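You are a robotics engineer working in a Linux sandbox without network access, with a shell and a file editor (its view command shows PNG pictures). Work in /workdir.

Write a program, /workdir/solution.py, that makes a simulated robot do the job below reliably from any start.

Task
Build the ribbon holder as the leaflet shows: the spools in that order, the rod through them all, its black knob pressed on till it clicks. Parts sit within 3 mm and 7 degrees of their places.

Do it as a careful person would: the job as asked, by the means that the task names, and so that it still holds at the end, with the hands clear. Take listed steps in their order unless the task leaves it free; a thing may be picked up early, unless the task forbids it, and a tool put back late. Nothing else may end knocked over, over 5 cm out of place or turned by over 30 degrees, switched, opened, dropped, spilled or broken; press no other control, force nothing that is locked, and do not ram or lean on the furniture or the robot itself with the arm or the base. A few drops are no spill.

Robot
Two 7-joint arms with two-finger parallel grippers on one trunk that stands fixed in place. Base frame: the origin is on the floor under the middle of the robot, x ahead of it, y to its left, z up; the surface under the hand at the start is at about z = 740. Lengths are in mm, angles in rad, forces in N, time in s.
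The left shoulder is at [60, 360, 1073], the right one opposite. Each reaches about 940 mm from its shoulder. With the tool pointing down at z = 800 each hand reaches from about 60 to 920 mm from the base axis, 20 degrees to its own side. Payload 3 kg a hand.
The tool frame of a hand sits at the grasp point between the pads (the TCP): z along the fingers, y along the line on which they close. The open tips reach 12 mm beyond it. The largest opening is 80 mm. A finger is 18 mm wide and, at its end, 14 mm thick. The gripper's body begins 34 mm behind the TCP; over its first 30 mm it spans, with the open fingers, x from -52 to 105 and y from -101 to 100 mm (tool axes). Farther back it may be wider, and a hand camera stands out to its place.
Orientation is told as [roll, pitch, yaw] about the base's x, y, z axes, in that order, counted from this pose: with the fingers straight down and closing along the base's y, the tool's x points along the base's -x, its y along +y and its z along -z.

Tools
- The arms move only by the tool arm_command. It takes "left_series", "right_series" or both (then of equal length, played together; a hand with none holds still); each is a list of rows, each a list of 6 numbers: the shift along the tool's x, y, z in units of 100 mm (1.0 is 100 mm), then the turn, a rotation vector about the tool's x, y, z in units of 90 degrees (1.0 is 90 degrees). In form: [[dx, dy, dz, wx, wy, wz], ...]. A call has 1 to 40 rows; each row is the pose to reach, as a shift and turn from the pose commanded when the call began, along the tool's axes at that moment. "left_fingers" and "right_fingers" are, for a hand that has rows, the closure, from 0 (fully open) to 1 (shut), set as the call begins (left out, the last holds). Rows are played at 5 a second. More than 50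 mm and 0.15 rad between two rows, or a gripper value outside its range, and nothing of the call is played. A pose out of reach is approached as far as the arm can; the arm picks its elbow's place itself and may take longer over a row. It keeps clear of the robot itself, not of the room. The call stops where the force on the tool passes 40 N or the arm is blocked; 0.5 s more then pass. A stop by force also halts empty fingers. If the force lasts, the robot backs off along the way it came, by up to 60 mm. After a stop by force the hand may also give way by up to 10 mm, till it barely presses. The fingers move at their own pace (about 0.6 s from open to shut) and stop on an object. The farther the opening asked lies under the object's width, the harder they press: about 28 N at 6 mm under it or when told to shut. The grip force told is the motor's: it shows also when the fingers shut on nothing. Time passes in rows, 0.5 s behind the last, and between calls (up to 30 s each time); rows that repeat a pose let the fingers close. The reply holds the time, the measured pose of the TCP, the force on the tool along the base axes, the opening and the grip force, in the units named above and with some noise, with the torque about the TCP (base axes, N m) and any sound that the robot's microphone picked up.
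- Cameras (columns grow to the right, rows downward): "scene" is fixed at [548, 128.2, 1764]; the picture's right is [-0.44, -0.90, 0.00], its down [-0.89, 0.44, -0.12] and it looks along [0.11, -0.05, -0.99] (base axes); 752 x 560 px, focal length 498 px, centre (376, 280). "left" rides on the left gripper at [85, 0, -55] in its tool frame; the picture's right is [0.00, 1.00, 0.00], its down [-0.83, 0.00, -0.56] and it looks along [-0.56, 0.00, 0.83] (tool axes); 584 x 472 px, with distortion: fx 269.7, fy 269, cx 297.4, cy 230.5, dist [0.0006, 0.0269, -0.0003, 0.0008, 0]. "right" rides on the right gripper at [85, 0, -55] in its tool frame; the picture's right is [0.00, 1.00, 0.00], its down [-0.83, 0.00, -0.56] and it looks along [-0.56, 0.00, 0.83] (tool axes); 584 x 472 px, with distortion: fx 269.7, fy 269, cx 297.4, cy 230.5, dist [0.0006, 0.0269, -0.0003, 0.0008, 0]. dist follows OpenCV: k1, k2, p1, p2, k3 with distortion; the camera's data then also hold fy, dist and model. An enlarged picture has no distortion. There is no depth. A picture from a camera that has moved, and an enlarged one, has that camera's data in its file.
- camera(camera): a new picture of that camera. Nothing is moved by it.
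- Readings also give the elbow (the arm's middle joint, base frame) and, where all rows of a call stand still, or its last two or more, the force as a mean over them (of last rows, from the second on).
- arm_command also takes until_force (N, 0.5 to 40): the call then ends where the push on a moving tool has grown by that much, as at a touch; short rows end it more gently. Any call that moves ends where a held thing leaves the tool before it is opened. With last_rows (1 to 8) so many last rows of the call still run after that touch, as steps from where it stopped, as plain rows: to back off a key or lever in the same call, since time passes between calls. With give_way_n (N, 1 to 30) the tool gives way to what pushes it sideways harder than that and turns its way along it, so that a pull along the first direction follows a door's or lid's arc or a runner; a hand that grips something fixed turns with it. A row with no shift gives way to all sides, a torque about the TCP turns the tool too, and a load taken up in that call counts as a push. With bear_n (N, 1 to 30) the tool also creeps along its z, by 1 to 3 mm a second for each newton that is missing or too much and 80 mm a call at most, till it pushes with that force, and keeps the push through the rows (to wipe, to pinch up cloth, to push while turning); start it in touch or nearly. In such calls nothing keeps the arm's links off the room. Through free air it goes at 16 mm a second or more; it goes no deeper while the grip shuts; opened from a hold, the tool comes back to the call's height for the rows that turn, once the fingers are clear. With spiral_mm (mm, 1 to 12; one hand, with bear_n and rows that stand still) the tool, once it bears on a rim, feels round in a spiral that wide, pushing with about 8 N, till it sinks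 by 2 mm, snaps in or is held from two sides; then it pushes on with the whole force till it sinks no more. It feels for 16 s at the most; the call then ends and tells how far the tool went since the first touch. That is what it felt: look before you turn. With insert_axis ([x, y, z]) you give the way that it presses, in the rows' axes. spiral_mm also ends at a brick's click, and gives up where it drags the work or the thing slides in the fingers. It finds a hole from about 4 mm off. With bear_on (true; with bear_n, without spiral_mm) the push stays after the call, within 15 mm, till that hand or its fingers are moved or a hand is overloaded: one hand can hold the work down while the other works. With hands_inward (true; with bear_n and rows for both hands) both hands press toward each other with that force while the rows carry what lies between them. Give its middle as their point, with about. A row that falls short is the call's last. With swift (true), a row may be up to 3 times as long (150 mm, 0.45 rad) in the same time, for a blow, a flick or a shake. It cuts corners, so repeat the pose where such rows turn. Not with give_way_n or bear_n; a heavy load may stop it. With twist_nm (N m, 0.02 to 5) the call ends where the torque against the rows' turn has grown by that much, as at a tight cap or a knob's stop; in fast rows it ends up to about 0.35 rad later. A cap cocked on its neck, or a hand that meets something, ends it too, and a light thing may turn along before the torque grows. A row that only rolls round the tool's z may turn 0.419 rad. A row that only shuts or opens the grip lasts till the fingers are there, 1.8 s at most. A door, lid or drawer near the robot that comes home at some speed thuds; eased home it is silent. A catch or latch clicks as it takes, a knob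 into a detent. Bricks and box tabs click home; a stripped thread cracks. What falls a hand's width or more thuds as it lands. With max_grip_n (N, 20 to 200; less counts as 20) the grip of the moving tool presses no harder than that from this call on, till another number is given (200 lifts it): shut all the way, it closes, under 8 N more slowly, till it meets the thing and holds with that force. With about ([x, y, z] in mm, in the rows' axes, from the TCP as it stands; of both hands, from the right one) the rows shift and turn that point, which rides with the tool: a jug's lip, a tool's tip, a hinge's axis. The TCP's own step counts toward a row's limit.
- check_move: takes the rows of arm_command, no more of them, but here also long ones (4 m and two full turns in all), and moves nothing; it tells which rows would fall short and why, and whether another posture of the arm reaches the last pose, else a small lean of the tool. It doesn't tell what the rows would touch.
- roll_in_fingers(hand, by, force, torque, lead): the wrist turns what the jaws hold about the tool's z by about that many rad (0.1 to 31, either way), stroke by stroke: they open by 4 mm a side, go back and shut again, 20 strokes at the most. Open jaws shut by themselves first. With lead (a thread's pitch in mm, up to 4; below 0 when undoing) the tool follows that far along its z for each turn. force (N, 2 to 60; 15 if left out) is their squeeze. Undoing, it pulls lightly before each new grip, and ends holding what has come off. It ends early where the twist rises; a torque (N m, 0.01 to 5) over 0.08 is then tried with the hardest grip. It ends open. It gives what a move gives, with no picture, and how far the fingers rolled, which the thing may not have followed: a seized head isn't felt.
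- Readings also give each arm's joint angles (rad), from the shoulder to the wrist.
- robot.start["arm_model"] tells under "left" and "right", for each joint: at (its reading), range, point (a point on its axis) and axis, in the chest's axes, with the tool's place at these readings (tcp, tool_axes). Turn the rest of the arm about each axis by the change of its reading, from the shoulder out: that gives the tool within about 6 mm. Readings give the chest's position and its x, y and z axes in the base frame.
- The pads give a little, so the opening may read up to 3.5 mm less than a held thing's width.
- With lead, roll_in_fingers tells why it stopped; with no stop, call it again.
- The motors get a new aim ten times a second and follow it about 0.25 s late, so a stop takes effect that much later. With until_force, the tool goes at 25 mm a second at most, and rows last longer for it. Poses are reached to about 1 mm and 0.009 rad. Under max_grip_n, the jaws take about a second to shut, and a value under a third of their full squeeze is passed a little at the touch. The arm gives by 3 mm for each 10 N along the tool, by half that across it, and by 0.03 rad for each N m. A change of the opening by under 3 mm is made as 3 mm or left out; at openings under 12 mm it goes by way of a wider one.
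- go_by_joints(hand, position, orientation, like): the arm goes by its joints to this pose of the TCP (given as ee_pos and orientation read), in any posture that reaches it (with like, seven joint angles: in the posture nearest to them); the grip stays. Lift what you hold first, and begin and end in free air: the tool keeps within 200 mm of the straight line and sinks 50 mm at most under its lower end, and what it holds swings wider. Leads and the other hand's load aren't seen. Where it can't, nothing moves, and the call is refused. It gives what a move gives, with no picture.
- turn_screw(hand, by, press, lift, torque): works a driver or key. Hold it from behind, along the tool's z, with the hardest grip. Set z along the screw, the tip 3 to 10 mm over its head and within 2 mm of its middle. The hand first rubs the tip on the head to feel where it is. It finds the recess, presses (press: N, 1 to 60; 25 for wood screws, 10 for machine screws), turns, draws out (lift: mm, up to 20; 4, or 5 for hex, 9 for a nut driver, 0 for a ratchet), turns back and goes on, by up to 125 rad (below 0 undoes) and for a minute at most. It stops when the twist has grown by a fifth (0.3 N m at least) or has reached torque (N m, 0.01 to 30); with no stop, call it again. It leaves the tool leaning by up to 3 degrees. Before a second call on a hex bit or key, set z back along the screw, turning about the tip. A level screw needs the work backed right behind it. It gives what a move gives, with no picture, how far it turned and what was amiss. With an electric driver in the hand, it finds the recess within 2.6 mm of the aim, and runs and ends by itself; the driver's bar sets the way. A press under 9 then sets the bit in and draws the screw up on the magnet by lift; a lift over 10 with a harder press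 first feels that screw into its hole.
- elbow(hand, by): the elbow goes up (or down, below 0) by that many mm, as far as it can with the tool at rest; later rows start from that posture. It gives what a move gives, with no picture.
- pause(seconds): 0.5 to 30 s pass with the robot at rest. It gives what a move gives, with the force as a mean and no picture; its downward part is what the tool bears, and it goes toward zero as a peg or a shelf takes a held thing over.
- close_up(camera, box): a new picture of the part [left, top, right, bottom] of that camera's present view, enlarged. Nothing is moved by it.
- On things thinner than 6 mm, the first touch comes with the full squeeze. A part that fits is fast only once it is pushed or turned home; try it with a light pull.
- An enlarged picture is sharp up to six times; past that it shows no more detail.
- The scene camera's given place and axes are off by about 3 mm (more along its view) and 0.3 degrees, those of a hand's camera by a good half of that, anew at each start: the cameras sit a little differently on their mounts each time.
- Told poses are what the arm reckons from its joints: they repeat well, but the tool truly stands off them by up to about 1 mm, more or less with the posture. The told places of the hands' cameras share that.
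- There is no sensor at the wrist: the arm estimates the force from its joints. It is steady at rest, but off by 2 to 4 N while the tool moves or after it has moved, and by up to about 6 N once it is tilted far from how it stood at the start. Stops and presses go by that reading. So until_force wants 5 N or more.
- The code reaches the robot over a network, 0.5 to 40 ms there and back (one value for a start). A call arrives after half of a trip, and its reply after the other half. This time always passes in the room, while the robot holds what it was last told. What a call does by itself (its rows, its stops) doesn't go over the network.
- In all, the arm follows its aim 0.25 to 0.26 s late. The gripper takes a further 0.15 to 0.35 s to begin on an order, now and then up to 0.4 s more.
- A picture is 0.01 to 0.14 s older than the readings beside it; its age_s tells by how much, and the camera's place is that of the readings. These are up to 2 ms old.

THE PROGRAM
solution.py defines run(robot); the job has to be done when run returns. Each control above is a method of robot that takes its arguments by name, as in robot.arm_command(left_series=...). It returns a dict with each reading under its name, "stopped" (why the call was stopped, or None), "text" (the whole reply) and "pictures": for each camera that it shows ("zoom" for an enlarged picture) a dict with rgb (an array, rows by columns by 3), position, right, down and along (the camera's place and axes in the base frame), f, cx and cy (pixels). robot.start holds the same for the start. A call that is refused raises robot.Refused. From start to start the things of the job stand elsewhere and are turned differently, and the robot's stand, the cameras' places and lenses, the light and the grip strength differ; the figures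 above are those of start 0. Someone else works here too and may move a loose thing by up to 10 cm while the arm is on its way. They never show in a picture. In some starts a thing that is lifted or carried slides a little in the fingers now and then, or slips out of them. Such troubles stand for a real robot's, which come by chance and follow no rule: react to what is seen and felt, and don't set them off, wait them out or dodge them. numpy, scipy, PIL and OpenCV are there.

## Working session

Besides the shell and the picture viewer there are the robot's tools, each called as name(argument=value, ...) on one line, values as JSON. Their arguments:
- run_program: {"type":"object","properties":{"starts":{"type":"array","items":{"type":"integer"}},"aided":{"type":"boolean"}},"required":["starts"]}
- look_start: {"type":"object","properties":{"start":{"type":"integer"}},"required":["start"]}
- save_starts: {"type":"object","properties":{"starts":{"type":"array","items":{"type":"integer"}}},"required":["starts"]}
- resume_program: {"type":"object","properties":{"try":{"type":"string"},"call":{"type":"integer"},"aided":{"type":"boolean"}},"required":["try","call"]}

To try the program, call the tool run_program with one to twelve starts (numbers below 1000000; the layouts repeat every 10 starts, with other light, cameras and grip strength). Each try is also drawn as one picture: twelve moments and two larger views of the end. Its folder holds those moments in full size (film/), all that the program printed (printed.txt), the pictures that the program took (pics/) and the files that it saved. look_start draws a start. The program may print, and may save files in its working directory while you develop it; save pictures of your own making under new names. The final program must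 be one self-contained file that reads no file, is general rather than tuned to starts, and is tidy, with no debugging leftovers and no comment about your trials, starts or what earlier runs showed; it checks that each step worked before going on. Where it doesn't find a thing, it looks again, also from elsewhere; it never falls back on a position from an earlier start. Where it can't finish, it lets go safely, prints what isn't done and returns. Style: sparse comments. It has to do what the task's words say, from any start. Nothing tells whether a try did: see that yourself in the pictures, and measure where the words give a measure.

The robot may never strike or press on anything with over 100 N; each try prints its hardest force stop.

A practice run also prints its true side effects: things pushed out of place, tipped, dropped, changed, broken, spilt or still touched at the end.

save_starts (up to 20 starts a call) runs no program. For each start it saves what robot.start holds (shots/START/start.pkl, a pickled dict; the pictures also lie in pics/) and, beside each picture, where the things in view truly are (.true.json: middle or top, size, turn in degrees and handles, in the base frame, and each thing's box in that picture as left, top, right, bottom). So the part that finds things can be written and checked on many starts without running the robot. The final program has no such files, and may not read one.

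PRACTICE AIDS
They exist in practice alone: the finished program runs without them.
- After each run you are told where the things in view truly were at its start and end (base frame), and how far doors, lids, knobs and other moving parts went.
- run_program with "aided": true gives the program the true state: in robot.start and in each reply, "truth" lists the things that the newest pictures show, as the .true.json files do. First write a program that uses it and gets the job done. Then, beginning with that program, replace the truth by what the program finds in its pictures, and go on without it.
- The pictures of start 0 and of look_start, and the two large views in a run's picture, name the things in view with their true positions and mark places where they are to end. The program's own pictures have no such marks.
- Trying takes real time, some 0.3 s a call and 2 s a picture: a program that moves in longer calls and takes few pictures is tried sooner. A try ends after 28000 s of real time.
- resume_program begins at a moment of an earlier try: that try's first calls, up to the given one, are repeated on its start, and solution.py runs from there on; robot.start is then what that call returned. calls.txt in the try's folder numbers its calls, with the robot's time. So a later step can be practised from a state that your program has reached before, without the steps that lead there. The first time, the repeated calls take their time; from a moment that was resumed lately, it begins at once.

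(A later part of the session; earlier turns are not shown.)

```bash
cd /workdir/runs/016_start0; grep -v -e STOP.*force log.txt | cut -c1-140 | head -120
```

```text
 38  == lower first panel   wall 0
 38   restage first panel  
 42    look panel 0.86 [600.  254.9 745.7] moved [ 1.3  0.2 -0.2] [ 6.4  0.3 -0.3]
 44    feel left short [-0.3 -0.8 -0.3] F [ 0.7  0.5 -0.6]
 46    picked first panel left c2.1 [599.6 239.  755.9] y-91.4 t19.9 -> [769.9 141.7 756.2] y60.2 t19.9 w47.5
 49    grip 0.89 [761.7 128.8 774.7] moved [ 0.2  0.4 -0.9] [-1.9  1.2 -0.2]
 51    feel left short [ 0.3 -0.2  2.4] F [-1.1  0.7  2.8]
 54    look panel 0.79 [761.4 126.3 746.1] moved [-1.  -1.4  1.6] [-2.8  1.6  0.1]
 55   noreach left 16 hort: row 5, 6, 7, 8, 9, 10, 11, 12, 13, 14, 15, 16 (row 5: joint 7 at its end (1 is at 
 56   noreach left 8 hort: row 5, 6, 7, 8 (row 5: joint 7 at its end (1 is at the shoulder); short by 6.0 mm 
 57   noreach left 17 hort: row 5, 6, 7, 8, 9, 10, 11, 12, 13, 14, 15, 16, 17 (row 5: joint 7 at its end (1 is
 58   noreach left 9 hort: row 5, 6, 7, 8, 9 (row 5: joint 7 at its end (1 is at the shoulder); short by 0.0 
 59   noreach left 17 hort: row 5, 6, 7, 8, 9, 10, 11, 12, 13, 14, 15, 16, 17 (row 5: joint 7 at its end (1 is
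 60   noreach left 9 hort: row 5, 6, 7, 8, 9 (row 5: joint 7 at its end (1 is at the shoulder); short by 0.0 
 61   noreach left 17 hort: row 3, 4, 5, 6, 7, 8 (row 3: the arm is stretched; short by 3.0 mm and 0.105 rad; 
 62   noreach left 9 hort: row 3, 4, 5, 6, 7, 8, 9 (row 3: the arm is stretched; short by 3.0 mm and 0.105 ra
 65   noreach right 23 short: row 16, 17, 18 (row 16: joint 2, 7 at its end (1 is at the shoulder); short by 2.
 68   noreach right 23 short: row 16, 17, 18 (row 16: joint 2, 7 at its end (1 is at the shoulder); short by 2.
 73   look panel 0.80 [762.4 126.1 744.6] moved [ 0.7 -0.8 -1.3] [-9.4  4.1  0.2]
 75   feel right short [-0.5 -0.1 -0.3] F [-1.1  0.9  2.5]
 77   picked first panel right c5.1 [753.7 110.8 756.4] y-119.6 t44.1 -> [630.7 122.2 811.2] y90.0 t-45.8 w47.5
 81   grip 0.79 [630.6 134.6 832.5] moved [ 0.2  2.1 -0.1] [ 5.2 -0.1 -0. ]
 81   base 0.97 [631.9  50.2 750.4] moved [ 1.1  0.6 -0.6] [0.  0.  0.3]
 83   feel right short [ 0.3 -0.   0.3] F [-1.1  0.   2.1]
 84   grip 0.83 [631.4 133.6 813.7] moved [-0.3  0.  -0. ] [0.6 0.2 0.1]
 84   base 0.97 [632.   50.1 750.6] moved [ 0.1 -0.1 -0.4] [-0.  -0.  -0.1]
 88   feel right short [-0.4 -0.1 14.5] F [-0.6  1.5  2.7]
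 90   grip 0.83 [630.7 133.5 810.6] moved [-0.1 -0.1 -0. ] [-0.1  0.1  0.1]
 90   base 0.97 [632.   49.9 750.5] moved [-0.  -0.2 -0.5] [-0. -0. -0.]
 94   feel right short [-0.3 -0.3 14.9] F [-0.6  0.3  1.6]
 96   grip 0.79 [631.2 133.  810.3] moved [-0.  0.  0.] [-0.2  0.1  0.1]
 96   base 0.98 [632.   49.9 750.3] moved [-0.   0.  -0.7] [ 0. -0.  0.]
100   feel right short [ 0.2  0.4 15.2] F [-1.   1.   3.2]
102   grip 0.80 [631.2 132.1 811.4] moved [-0.   0.1  0.1] [-0.5  0.1  0.1]
102   base 0.97 [631.9  50.  750.6] moved [-0.1  0.1 -0.4] [ 0. -0. -0.]
106   feel right short [ 0.   0.7 15. ] F [-0.2  0.   2.1]
108   grip 0.81 [630.9 135.1 810.6] moved [-0. -0.  0.] [-0.1  0.   0.1]
108   base 0.97 [631.9  50.  750.4] moved [ 0.  -0.  -0.6] [0.  0.  0.1]
112   feel right short [ 0.5 -0.3 15.3] F [-0.2  0.7  1.8]
114   grip 0.79 [632.2 133.2 811.2] moved [-0. -0. -0.] [0.2 0.  0.1]
114   base 0.96 [631.9  49.8 750.8] moved [ 0.  -0.2 -0.2] [-0.  -0.  -0.1]
118   feel right short [ 0.9  0.6 14.4] F [-1.8  0.4  0.6]
119   TROUBLE in lower the first panel does not go into its seat
119  == recover  wall 134
124   grip 0.84 [ 609.6 -418.2  775.9] moved [0.3 0.1 0.6] [0.8 0.  0.3]
126   feel right short [-0.6 -0.6  6.3] F [0.1 0.2 0.6]
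129   look panel 0.90 [ 607.5 -417.1  745.9] moved [ 0.2  1.4 -2.4] [ 7.  -0.3 -0.3]
133   base 0.98 [630.7  49.4 751.7] moved [-1.3 -0.5  0.7] [-0.   0.  -0.1]
134  == lower first panel   wall 166
138   look panel 0.84 [ 607.3 -417.3  745.5] moved [-0.2 -0.2 -0.4] [ 1.   0.7 -0. ]
140   feel right short [ 0.3 -0.1  0. ] F [-0.6  1.3  1.1]
142   picked first panel right c3.5 [ 607.6 -390.3  756.7] y89.7 t43.9 -> [630.5 121.4 820.4] y90.2 t-46.1 w47.5
145   grip 0.87 [630.5 133.6 833.9] moved [ 0.   0.6 -1.7] [5.5 0.1 0. ]
145   base 0.98 [632.   50.1 750.6] moved [ 1.3  0.7 -0.4] [ 0.  -0.   0.2]
147   feel right short [ 0.2 -0.4 -0.5] F [-0.4  0.6  1.9]
148   grip 0.89 [631.7 133.2 813.2] moved [-0.1 -0.  -0. ] [0.3 0.2 0. ]
148   base 0.96 [631.9  50.2 750.4] moved [-0.1  0.1 -0.6] [ 0.  -0.  -0.1]
152   feel right short [ 0.   0.2 14.5] F [-0.2  1.8  1.9]
154   grip 0.91 [631.  133.5 810.5] moved [-0.  -0.1 -0. ] [-0.4  0.1  0. ]
154   base 0.97 [631.9  49.9 750.7] moved [-0.  -0.3 -0.3] [ 0. -0.  0.]
158   feel right short [ 0.5  0.6 14.4] F [-0.4  0.5  1.5]
160   grip 0.90 [631.  132.9 810.4] moved [-0.  -0.1  0. ] [0.1 0.  0.1]
160   base 0.97 [631.8  49.8 750.5] moved [-0.1 -0.  -0.5] [-0.  -0.   0.1]
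164   feel right short [ 0.8  0.1 14.9] F [0.2 0.3 1.4]
166   grip 0.88 [631.5 132.4 811.3] moved [-0.   0.1 -0.1] [-0.   0.1  0.1]
166   base 0.96 [632.1  50.1 750.6] moved [ 0.3  0.3 -0.4] [ 0.  -0.  -0.1]
170   feel right short [ 0.5 -0.2 14.2] F [-0.3  1.5  0.8]
172   grip 0.87 [632.1 134.6 810.7] moved [-0.  -0.2  0. ] [-0.2  0.   0. ]
172   base 0.97 [632.1  50.1 750.6] moved [-0.  -0.  -0.4] [ 0.  -0.  -0.1]
176   feel right short [ 0.3 -0.  15. ] F [-1.  2.  1.]
178   grip 0.87 [633.1 133.8 811. ] moved [ 0. -0. -0.] [ 0.1 -0.   0. ]
178   base 0.96 [631.8  50.2 750.4] moved [-0.2  0.2 -0.6] [ 0.  -0.   0.1]
182   feel right short [ 1.   0.3 14.6] F [-0.9  0.3  1.4]
183   TROUBLE in lower the first panel does not go into its seat
183  == recover  wall 244
188   grip 0.89 [ 598.9 -419.7  775.2] moved [ 0.1  0.2 -1.2] [3.  0.  0.2]
190   feel right short [-0.3 -0.5  7.7] F [-1.  2.  2.]
193   look panel 0.82 [ 599.7 -417.9  745.5] moved [ 0.   0.  -0.5] [0. 0. 0.]
197   base 0.99 [630.5  49.4 751.9] moved [-1.4 -0.8  0.9] [-0.   0.  -0.1]
198  == lower first panel   wall 271
202   look panel 0.88 [ 599.5 -419.3  745.6] moved [-0.3 -1.4  0. ] [ 9.   0.3 -0.2]
204   feel right short [-0.6 -0.3 -0.3] F [ 0.  -0.3  0.7]
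206   picked first panel right c3.1 [ 599.5 -392.4  756.4] y90.0 t44.0 -> [630.3 122.1 820.5] y90.1 t-46.0 w47.5
209   grip 0.86 [629.1 133.4 835.5] moved [ 0.2  0.5 -2.3] [ 5.3 -0.1  0. ]
209   base 0.97 [631.7  50.4 750.7] moved [ 1.3  0.9 -0.3] [ 0.  -0.   0.2]
211   feel right short [-1.9  1.7 -0.1] F [-0.1  0.8  2.9]
212   grip 0.92 [629.3 135.  808.3] moved [-0.1 -0.5 -5.3] [0.2 0.1 0. ]
212   base 0.97 [631.9  50.  750.4] moved [ 0.1 -0.3 -0.6] [ 0.  -0.  -0.1]
216   feel right short [ 0.3 -0.2 14.8] F [ 0.7 -0.1  2.5]
218   grip 0.91 [631.1 133.4 811.1] moved [-0.  -0.1 -0. ] [-0.1  0.   0. ]
218   base 0.96 [631.7  50.1 750.7] moved [-0.1  0.1 -0.3] [ 0. -0.  0.]
222   feel right short [-0.4  0.8 14.4] F [-1.9  0.5  1.7]
224   grip 0.90 [630.7 134.1 810.5] moved [-0.  0. -0.] [-0.1  0.1  0. ]
224   base 0.97 [631.7  50.  750.7] moved [-0.1 -0.1 -0.3] [ 0.  -0.  -0.1]
228   feel right short [ 0.8  0.3 14.3] F [-0.5  1.1  1.8]
230   grip 0.90 [631.5 132.4 810.8] moved [-0.  -0.3  0.1] [-0.8  0.   0. ]
230   base 0.96 [631.9  50.3 750.6] moved [ 0.2  0.3 -0.4] [ 0. -0.  0.]
234   feel right short [ 0.3  0.9 14.4] F [-0.1  1.3  1.6]
236   grip 0.92 [632.  135.1 810.9] moved [-0.  -0.1  0. ] [-0.2  0.   0. ]
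236   base 0.96 [631.7  50.1 750.6] moved [-0.2 -0.2 -0.4] [ 0. -0. -0.]
240   feel right short [ 0.   0.1 15.3] F [0.5 0.6 1.5]
242   grip 0.90 [632.4 133.6 810.8] moved [-0. -0. -0.] [0.1 0.  0. ]
242   base 0.97 [631.7  50.1 750.5] moved [ 0.1 -0.  -0.5] [-0. -0.  0.]
246   feel right short [ 0.1 -0.2 15.4] F [-0.1 -0.2  1.9]
247   TROUBLE in lower the first panel does not go into its seat
247  == recover  wall 354
252   grip 0.93 [ 603.  -419.9  778.6] moved [ 0.  -0.  -0.1] [-0.  -0.   0.2]
254   feel right short [ 0.3 -0.4  7.1] F [-1.1  0.8  0.9]
257   look panel 0.85 [ 600.1 -420.4  745.3] moved [-0.1  0.  -3.5] [ 6.6 -0.4 -0.1]
261   base 0.99 [630.5  49.4 751.9] moved [-1.3 -0.6  0.9] [-0.   0.  -0.1]
262  == lower first panel   wall 386
266   look panel 0.90 [ 599.7 -419.9  745.9] moved [-0.4 -1.3  0.5] [7.5 0.8 0.1]
268   feel right short [-0.3 -0.2 -0.3] F [-0.1  0.   0.4]
270   picked first panel right c1.9 [ 599.8 -394.4  757. ] y90.2 t44.6 -> [630.3 125.3 821.6] y90.4 t-37.9 w47.5
273   grip 0.91 [629.6 135.3 833.7] moved [ 0.2  1.5 -1.5] [ 0.2 -0.2  0. ]
273   base 0.98 [631.7  50.1 750.4] moved [ 1.2  0.7 -0.6] [ 0. -0.  0.]
275   feel right short [ 0.3 -0.1 -0.3] F [-0.4  0.5  1.5]
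276   grip 0.90 [631.6 133.4 813. ] moved [0. 0. 0.] [ 0.3 -0.1  0. ]
276   base 0.97 [631.7  50.  750.5] moved [ 0.  -0.1 -0.5] [ 0. -0.  0.]
280   feel right short [ 0.5  0.4 14.6] F [-0.7 -0.2  2. ]
```

```bash
cd /workdir; ls; wc -l dev/src/*.py dev/hooks.py
```

```text
__pycache__
dev
pics
runs
shots
solution.py
start0
  243 dev/src/10_geometry.py
  192 dev/src/20_vision.py
  136 dev/src/25_search.py
  182 dev/src/30_arm.py
  140 dev/src/35_bench.py
  199 dev/src/40_plan.py
  101 dev/src/45_site.py
  247 dev/src/50_handle.py
  228 dev/src/60_job.py
  102 dev/hooks.py
 1770 total
```

```bash
cd /workdir; cat dev/src/10_geometry.py dev/src/20_vision.py
```

```text
"""Builds the ribbon holder: base, end panels, spools, rod, knob and top rail."""
import cv2
import numpy as np
from scipy import ndimage, optimize
from scipy.spatial.transform import Rotation

TABLE = 740.0
X, Y, Z = np.eye(3)
DOWN = np.diag([-1.0, 1.0, -1.0])


class Trouble(Exception):
    """A step did not work and may be tried anew."""


# ---------------------------------------------------------------- poses

def norm(v):
    return np.linalg.norm(v, axis=-1)


def unit(v):
    v = np.asarray(v, float)
    return v / np.maximum(norm(v), 1e-9)[..., None]


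def shift(x=0.0, y=0.0, z=0.0):
    T = np.eye(4)
    T[:3, 3] = x, y, z
    return T


def turn(axis, degrees):
    T = np.eye(4)
    T[:3, :3] = Rotation.from_rotvec(np.radians(degrees) * np.asarray(axis, float)).as_matrix()
    return T


def pose(position, axes):
    T = shift(*position)
    T[:3, :3] = axes[:3, :3]
    return T


def inv(T):
    return np.linalg.inv(T)


def apply(T, points):
    return np.asarray(points, float) @ np.swapaxes(T[..., :3, :3], -1, -2) + (
        T[..., None, :3, 3] if T.ndim > 2 else T[:3, 3])


def rotvec(R):
    return Rotation.from_matrix(R[..., :3, :3]).as_rotvec()


def angle(a, b):
    return np.degrees(np.arccos(np.clip(np.sum(unit(a) * unit(b), -1), -1, 1)))


def heading(v):
    return np.degrees(np.arctan2(v[..., 1], v[..., 0]))


def wrap(degrees):
    return (degrees + 180) % 360 - 180


def between(a, b, t):
    return pose(a[:3, 3] + t * (b[:3, 3] - a[:3, 3]), turn(rotvec(b @ inv(a)), np.degrees(t)) @ a)


def gap(a, b):
    """Distance and angle between two poses."""
    return norm(a[:3, 3] - b[:3, 3]), np.degrees(norm(rotvec(a @ inv(b))))


def tool(yaw=0.0, tilt=0.0):
    """Fingers down, then tilted about the closing line; above 0 the camera's side goes up."""
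    return turn(Z, yaw) @ pose((0, 0, 0), DOWN) @ turn(Y, tilt)


def aligned(T, own, to):
    """T turned about its origin the shortest way, so that its direction `own` becomes `to`."""
    v = T[:3, :3] @ own
    return pose(T[:3, 3], turn(unit(np.cross(v, to)), angle(v, to)) @ T)


# ---------------------------------------------------------------- shapes

class Shape:
    """Boxes and drums (about z), with the edges that a camera sees on them."""

    def __init__(self, *colours):
        self.colours = colours
        self.boxes, self.drums, self.rims, self.sides = [], [], [], []
        self.points, self.tangents = np.zeros((0, 3)), np.zeros((0, 3))

    def line(self, a, b):
        a, b = np.array(a, float), np.array(b, float)
        n = max(2, int(norm(b - a) / 3))
        t = (np.arange(n)[:, None] + 1) / (n + 1)
        self.points = np.vstack([self.points, a + t * (b - a)])
        self.tangents = np.vstack([self.tangents, np.tile(unit(b - a), (n, 1))])
        return self

    def frame(self, x, half_x, half_y, z):
        c = [(x + i * half_x, j * half_y, z) for i, j in ((1, 1), (-1, 1), (-1, -1), (1, -1))]
        for k in range(4):
            self.line(c[k - 1], c[k])
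        return self

    def solid(self, lo, hi):
        self.boxes.append((np.array(lo, float), np.array(hi, float)))
        return self

    def box(self, x, half_x, half_y, half_z):
        self.solid((x - half_x, -half_y, -half_z), (x + half_x, half_y, half_z))
        half_x, half_y, half_z = half_x - BEVEL, half_y - BEVEL, half_z - BEVEL
        for i in (-1, 1):
            self.frame(x, half_x, half_y, i * half_z)
            for j in (-1, 1):
                self.line((x + i * half_x, j * half_y, -half_z), (x + i * half_x, j * half_y, half_z))
        return self

    def mortise(self, x, half_x, half_y, z, chamfer):
        self.frame(x, half_x + chamfer, half_y + chamfer, z)
        return self.frame(x, half_x, half_y, z - np.sign(z) * chamfer)

    def ring(self, x, radius, z):
        a = np.linspace(0, 2 * np.pi, int(3 * radius) + 6, endpoint=False)
        out = np.stack([np.cos(a), np.sin(a), 0 * a], -1)
        self.points = np.vstack([self.points, out * radius + (x, 0, z)])
        self.tangents = np.vstack([self.tangents, np.cross(Z, out)])
        return self

    def drum(self, radius, z0, z1, round0=0.0, round1=0.0):
        self.drums.append((radius, z0 + round0 / 2, z1 - round1 / 2))
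        self.sides.append((radius, z0 + round0, z1 - round1))
        for z, fillet, way in ((z0, round0, -1), (z1, round1, 1)):
            if fillet:
                self.drums.append((radius - fillet / 2, z0, z1))
                self.rims.append((radius - fillet, z - way * fillet, fillet, way))
        return self

    def hulls(self):
        """The corners of each convex piece."""
        a = np.linspace(0, 2 * np.pi, 16, endpoint=False)
        out = [np.array([(x, y, z) for x in (lo[0], hi[0]) for y in (lo[1], hi[1]) for z in (lo[2], hi[2])])
               for lo, hi in self.boxes]
        return out + [np.vstack([np.stack([r * np.cos(a), r * np.sin(a), 0 * a + z], -1) for z in ends])
                      for r, *ends in self.drums]

    def corners(self):
        return np.vstack(self.hulls())

    def hit(self, eye, rays):
        """How far each unit ray runs before it meets the shape."""
        best = np.full(len(rays), np.inf)
        rays = np.where(np.abs(rays) < 1e-9, 1e-9, rays)
        spans = []
        for lo, hi in self.boxes:
            a, b = (lo - eye) / rays, (hi - eye) / rays
            spans.append((np.minimum(a, b).max(1), np.maximum(a, b).min(1)))
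        for radius, z0, z1 in self.drums:
            flat = np.sum(rays[:, :2] ** 2, 1)
            middle = -(rays[:, :2] @ eye[..., :2].T if eye.ndim == 1 else np.sum(rays * eye * (X + Y), 1)) / flat
            square = middle ** 2 - (np.sum(eye[..., :2] ** 2, -1) - radius ** 2) / flat
            half = np.where(square > 0, np.sqrt(np.abs(square)), -1)
            a, b = (z0 - eye[..., 2]) / rays[:, 2], (z1 - eye[..., 2]) / rays[:, 2]
            spans.append((np.maximum(middle - half, np.minimum(a, b)), np.minimum(middle + half, np.maximum(a, b))))
        for enter, leave in spans:
            best = np.where((enter < leave) & (enter > 0), np.minimum(best, enter), best)
        return best

    def contour(self, eye):
        """Edge points seen from `eye`, their normals, and which of them lie on the outline."""
        P = [self.points]
        N = [unit(np.cross(self.tangents, self.points - eye))]
        for radius, z, fillet, way in self.rims:
            a = np.linspace(0, 2 * np.pi, int(3 * radius) + 14, endpoint=False)
            out = np.stack([np.cos(a), np.sin(a), 0 * a], -1)
            p = out * radius + z * Z
            n = unit(np.cross(np.cross(Z, out), p - eye))
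            n *= np.sign(np.sum(n * out, 1) + 1e-9)[:, None]
            keep = (n[:, 2] * way > 0) | (fillet < 1)
            P.append((p + fillet * np.where((n[:, 2] * way > 0)[:, None], n, (out + way * Z) * 0.7))[keep])
            N.append(n[keep])
        for radius, z0, z1 in self.sides:
            if norm(eye[:2]) > radius:
                z = np.linspace(z0, z1, int((z1 - z0) / 2.5) + 3)[1:-1, None]
                for s in (-1, 1):
                    a = np.arctan2(eye[1], eye[0]) + s * np.arccos(radius / norm(eye[:2]))
                    out = np.array([np.cos(a), np.sin(a), 0])
                    P.append(out * radius + z * Z)
                    N.append(np.tile(out, (len(z), 1)))
        P, N = np.vstack(P), np.vstack(N)
        seen = self.hit(eye, unit(P - eye)) > norm(P - eye) - 2.5
        P, N = P[seen], N[seen]
        ahead, behind = (np.isinf(self.hit(eye, unit(P + s * N - eye))) for s in (1.0, -1.0))
        return P, np.where((behind & ~ahead)[:, None], -N, N), ahead ^ behind


BEVEL = 0.1
PITCH, SLOT, AXIS = 29.0, 83.5, 27.2
SPOOL_COLOURS = ("red", "yellow", "green", "blue", "pink")


def make_shapes():
    base = Shape("wood", "yellow").box(0, 104, 46, 11).line((-100, -32, 11), (100, -32, 11))
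    for k in range(-2, 3):
        base.mortise(k * PITCH, 11.5, 18, 11, 1.2)
    panel = Shape("white").box(-6, 40, 24, 6).box(40, 6, 10, 6)
    rail = Shape("wood").box(0, 100, 17, 6)
    for s in (-1, 1):
        base.mortise(s * SLOT, 6.2, 24.2, 11, 1.2)
        panel.ring(-15.8, 5.9, 6 * s).ring(-15.8, 4.4, 4.5 * s)
        for side in (-6, 6):
            rail.mortise(s * SLOT, 6.4, 10.4, side, 1.5)
    shapes = {"base": base, "panel": panel, "rail": rail,
              "rod": Shape("rod").drum(11, -9, 9, 4.0, 0.6).drum(4, 9, 202, 0, 1.5),
              "knob": Shape("black").drum(11, -10, 10, 0.6, 3.5),
              "parts board": Shape("board").box(0, 140, 110, 4), "reel board": Shape("board").box(0, 90, 90, 7.5)}
    for colour in SPOOL_COLOURS:
        spool = Shape(colour).drum(25, -11, -9.4, 0.5, 0.5).drum(25, 9.4, 11, 0.5, 0.5).drum(24, -9.4, 9.4)
        for s in (-11, 11):
            spool.ring(0, 13.5, s).ring(0, 8.2, s)
        shapes[colour] = spool
    return shapes


SHAPES = make_shapes()


def hand_shape(opening):
    hand = Shape().solid((-21, -102, -112), (21, 102, -34)).solid((-53, -17, -82), (-27, 17, -44))
    hand.drums.append((48, -290, -110))
    for s in (-1, 1):
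        for x, y0, y1, z0, z1 in ((10, -0.7, 16, -7, 13), (11, 7, 22, -15, -5), (12, 10, 27, -34, -14)):
            y = sorted((s * (opening / 2 + y0), s * (opening / 2 + y1)))
            hand.solid((-x, y[0], z0), (x, y[1], z1))
    return hand


# ---------------------------------------------------------------- seeing

# log(red / green) and log(blue / green) from white, and log(green) from the table's
COLOURS = {"table": (-0.19, -0.13, 0.0), "wood": (0.15, -0.30, 0.33), "board": (0.25, -0.24, -0.23),
           "rod": (0.30, -0.42, -0.1), "white": (0.0, 0.0, 0.58), "black": (0.0, 0.03, -0.8),
           "red": (1.15, 0.0, -0.8), "yellow": (0.19, -1.2, 0.3), "green": (-0.68, -0.64, 0.0),
           "blue": (-0.5, 0.64, -0.35), "pink": (0.63, 0.32, -0.1)}


def log_colour(rgb):
    L = np.log(np.asarray(rgb, np.float32) + 4)
    return np.stack([L[..., 0] - L[..., 1], L[..., 2] - L[..., 1], L[..., 1]], -1)


def white_of(rgb):
    """A camera's colour cast and brightness, from the green table in its picture."""
    F = log_colour(cv2.GaussianBlur(rgb, (0, 0), 1.5)).reshape(-1, 3)
    green = (F[:, 0] < -0.05) & (F[:, 0] > -0.35) & (F[:, 1] < -0.04) & (F[:, 1] > -0.4) & (F[:, 2] > 3.7)
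    if green.mean() < 0.03:
        raise Trouble("the table is not in view")
    return np.median(F[green], 0) - np.float32(COLOURS["table"])


def misfit(F, name, by_brightness=False):
    """Squared distance of colours from a named one, in spreads."""
    a, b, light = COLOURS[name]
    size = np.hypot(a, b)
    along = np.array([a, b]) / size if size > 0.1 else np.array([1.0, 0.0])
    da, db = F[..., 0] - a, F[..., 1] - b
    far = ((da * along[0] + db * along[1]) / (0.06 + 0.27 * size)) ** 2
    far += ((db * along[0] - da * along[1]) / (0.06 + 0.12 * size)) ** 2
    dl = F[..., 2] - light
    if name == "black":
        return far * 0.4 + (np.maximum(dl, 0) / 0.35) ** 2
    if by_brightness:
        if name in ("table", "board"):
            dl = np.maximum(dl, dl / 2.5)
        return far + (dl / (0.2 + 0.4 * max(size - 0.4, 0) ** 0.5)) ** 2
    return far + (np.minimum(dl + 1.0, 0) / 0.3) ** 2 * (name == "white")


class View:
    """A picture with its camera's pose and the robot's parts that may hide things in it."""

    def __init__(self, picture, T, white, blockers=()):
        self.rgb = picture["rgb"].astype(np.float32)
        self.f, self.fy = picture["f"], picture.get("fy", picture["f"])
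        self.cx, self.cy, self.dist = picture["cx"], picture["cy"], picture.get("dist")
        self.T, self.white, self.blockers = T, white, list(blockers)
        self.blurred, self.classes = {}, None

    @property
    def eye(self):
        return self.T[:3, 3]

    def project(self, points):
        d = (points - self.eye) @ self.T[:3, :3]
        depth = np.maximum(d[..., 2], 1e-3)
        x, y = np.clip(d[..., 0] / depth, -9, 9), np.clip(d[..., 1] / depth, -9, 9)
        if self.dist is not None:
            k1, k2, p1, p2, k3 = self.dist
            r = np.minimum(x * x + y * y, 3)
            g = 1 + k1 * r + k2 * r * r + k3 * r ** 3
            x, y = x * g + 2 * p1 * x * y + p2 * (r + 2 * x * x), y * g + p1 * (r + 2 * y * y) + 2 * p2 * x * y
        return np.stack([self.cx - 0.5 + self.f * x, self.cy - 0.5 + self.fy * y], -1).astype(np.float32)

    def sees(self, points, others=(), margin=3):
        uv = self.project(points)
        ok = np.all((uv > margin) & (uv < np.array(self.rgb.shape[1::-1]) - 1 - margin), -1)
        for shape, T in self.blockers + list(others):
            local = apply(inv(T), np.vstack([self.eye, points]))
            ok &= shape.hit(local[0], unit(local[1:] - local[0])) > norm(points - self.eye) - 2.5
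        return ok

    def sample(self, points, image=None):
        uv = self.project(points)
        return cv2.remap(self.rgb if image is None else image, uv[..., 0], uv[..., 1], cv2.INTER_LINEAR,
                         borderMode=cv2.BORDER_REPLICATE)

    def smooth(self, pixels):
        key = round(2 * np.log2(max(pixels, 0.7)))
        if key not in self.blurred:
            self.blurred[key] = cv2.GaussianBlur(self.rgb, (0, 0), 2 ** (key / 2))
        return self.blurred[key]

    def colour(self, rgb):
        return log_colour(rgb) - self.white

    def chance(self, *names):
        """For each pixel, how likely it shows one of these colours."""
        if self.classes is None:
            F = self.colour(self.smooth(0.7))
            odds = {name: np.exp(-0.5 * misfit(F, name, True)) for name in COLOURS}
            total = sum(odds.values()) + 0.003
            self.classes = {name: (p / total).astype(np.float32) for name, p in odds.items()}
        return sum(self.classes[name] for name in names)

    def edges(self, shape, T, span, others):
        """For each contour point: the offsets of the strongest picture edges near it, and their weights."""
        P, N, outer = shape.contour(apply(inv(T), self.eye))
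        P, N = apply(T, P), N @ T[:3, :3].T
        keep = self.sees(P, others) & self.sees(P + N, others) & self.sees(P - N, others)
        P, N, outer = P[keep], N[keep], outer[keep]
        if not len(P):
            return P, N, np.zeros((0, 4)), np.zeros((0, 4)), outer, np.zeros(0)
        pixel = float(np.median((P - self.eye) @ self.T[:3, 2])) / self.f
        step = max(0.6 * pixel, span / 24)
        side = int(np.ceil(max(3.0 * pixel, 2.5 * step, 0.6) / step))
        count = int(span / step) + side + 2
        s = np.arange(-count, count + 1) * step
        along = unit(np.cross(N, P - self.eye))
        image = self.smooth(step / pixel)
        rgb = sum(self.sample(P[:, None] + N[:, None] * s[:, None] + k * along[:, None], image)
                  for k in (-0.9, -0.45, 0, 0.45, 0.9)) / 5
        slope = norm(rgb[:, 2:] - rgb[:, :-2])
        level = ndimage.uniform_filter1d(norm(rgb), 2 * side + 1, axis=1)[:, 1:-1] + 25
        inner = slice(side, slope.shape[1] - side)
        g, before, after = (np.roll(slope, k, 1)[:, inner] for k in (0, 1, -1))
        offset = s[1:-1][inner] + step * np.clip(0.5 * (before - after) / np.minimum(before + after - 2 * g, -1e-6), -1, 1)
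        contrast = (norm(rgb[:, 2 * side:] - rgb[:, :-2 * side])[:, 1:-1] + g * side) / 2 / level[:, inner]
        F = self.colour(rgb)
        own = np.max([np.exp(-0.5 * misfit(F, name) / 2) for name in shape.colours], 0)[:, 1:-1]
        inside, outside = own[:, :-2 * side], own[:, 2 * side:]
        gate = np.where(outer[:, None], (0.1 + 0.9 * inside) * (1 - 0.5 * outside),
                        0.1 + 0.9 * np.maximum(inside, outside))
        weight = ((g >= before) & (g > after)) * gate * contrast ** 2 / (contrast ** 2 + 0.1 ** 2)
        top = np.argsort(-weight, 1)[:, :4]
        return (P, N, np.take_along_axis(offset, top, 1), np.take_along_axis(weight, top, 1), outer,
                np.full(len(P), pixel))


def fit(pieces, prior, views, spread, others=(), reach=8.0, axes=np.eye(3), start=None):
    """The pose at which the pieces' edges lie on the pictures' edges, and the share of them that does.

    `spread` is the doubt of `prior`: three shifts (mm) and three turns (degrees) along `axes`.
    """
    both = np.kron(np.eye(2), axes)
    stiffness = both @ np.diag(1 / np.r_[spread[:3], np.radians(spread[3:])] ** 2) @ both.T
    T = prior if start is None else start
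    stages = [(s, s / 3) for s in (16, 11, 8, 5.5, 4, 2.7) if s <= reach] + [(2, 0.6), (1.6, 0.4), (1.6, 0.3)]
    for span, blur in stages:
        found = []
        for view in views:
            for k, (shape, local) in enumerate(pieces):
                rest = [(s, T @ m) for j, (s, m) in enumerate(pieces) if j != k]
                found.append(view.edges(shape, T @ local, span, list(others) + rest))
        P, N, offset, weight, outer, pixel = (np.concatenate(v) for v in zip(*found))
        if len(P) < 8:
            return prior, 0.0
        J = np.hstack([N, np.cross(P - T[:3, 3], N)])
        away = np.r_[T[:3, 3] - prior[:3, 3], rotvec(T @ inv(prior))]
        x = np.zeros(6)
        for width in blur * np.array([1.3, 1.15, 1, 1, 0.85, 0.85, 0.7, 0.7]):
            width = np.hypot(width, 0.4 * pixel)
            pull = weight * np.exp(-0.5 * ((offset - (J @ x)[:, None]) / width[:, None]) ** 2)
            total = pull.sum(1)
            trust = total / (total + 0.15) / (width + 0.5) ** 2
            target = (pull * offset).sum(1) / (total + 1e-9)
            x = np.linalg.solve(J.T @ (J * trust[:, None]) + stiffness, J.T @ (trust * target) - stiffness @ away)
        T = pose(T[:3, 3] + x[:3], turn(x[3:], np.degrees(1)) @ T)
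    near = np.abs(offset - (J @ x)[:, None]) < 0.45 + 0.7 * pixel[:, None]
    matched = np.clip((weight * near).max(1) / 0.25, 0, 1)
    share = np.where(outer, 1.0, 0.4)
    return T, float(matched @ share / (share.sum() + 3))


def alone(shape):
    return [(shape, np.eye(4))]


def camera_pose(picture):
    axes = np.column_stack([picture["right"], picture["down"], picture["along"]])
    return pose(picture["position"], Rotation.from_matrix(axes).as_matrix())


MOUNT = pose((85, 0, -55), turn(Y, -34.2) @ turn(Z, 90))


def true_mount(picture, white, opening):
    """Where a hand's camera really sits, from the seams between its pads and fingers."""
    seams = Shape("black")
    for s in (-1, 1):
        for dz in (0.0, 1.0, 2.0):
            seams.line((9, s * (opening / 2 + 9.1), dz - 5), (9, s * (opening / 2 + 9.1), dz + 7))
            seams.line((dz - 8, s * (opening / 2 + 7.6), -5.5), (dz + 7, s * (opening / 2 + 7.6), -5.5))
    view = View(picture, MOUNT, white)
    spread = np.array([2, 2, 2, 0.15, 0.15, 0.15])
    T, share = max((fit(alone(seams), np.eye(4), [view], spread, reach=4, start=shift(0, y, z))
                    for y in (-2, 0, 2) for z in (-3, 0, 3)), key=lambda f: f[1])
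    return inv(T) @ MOUNT, share
```

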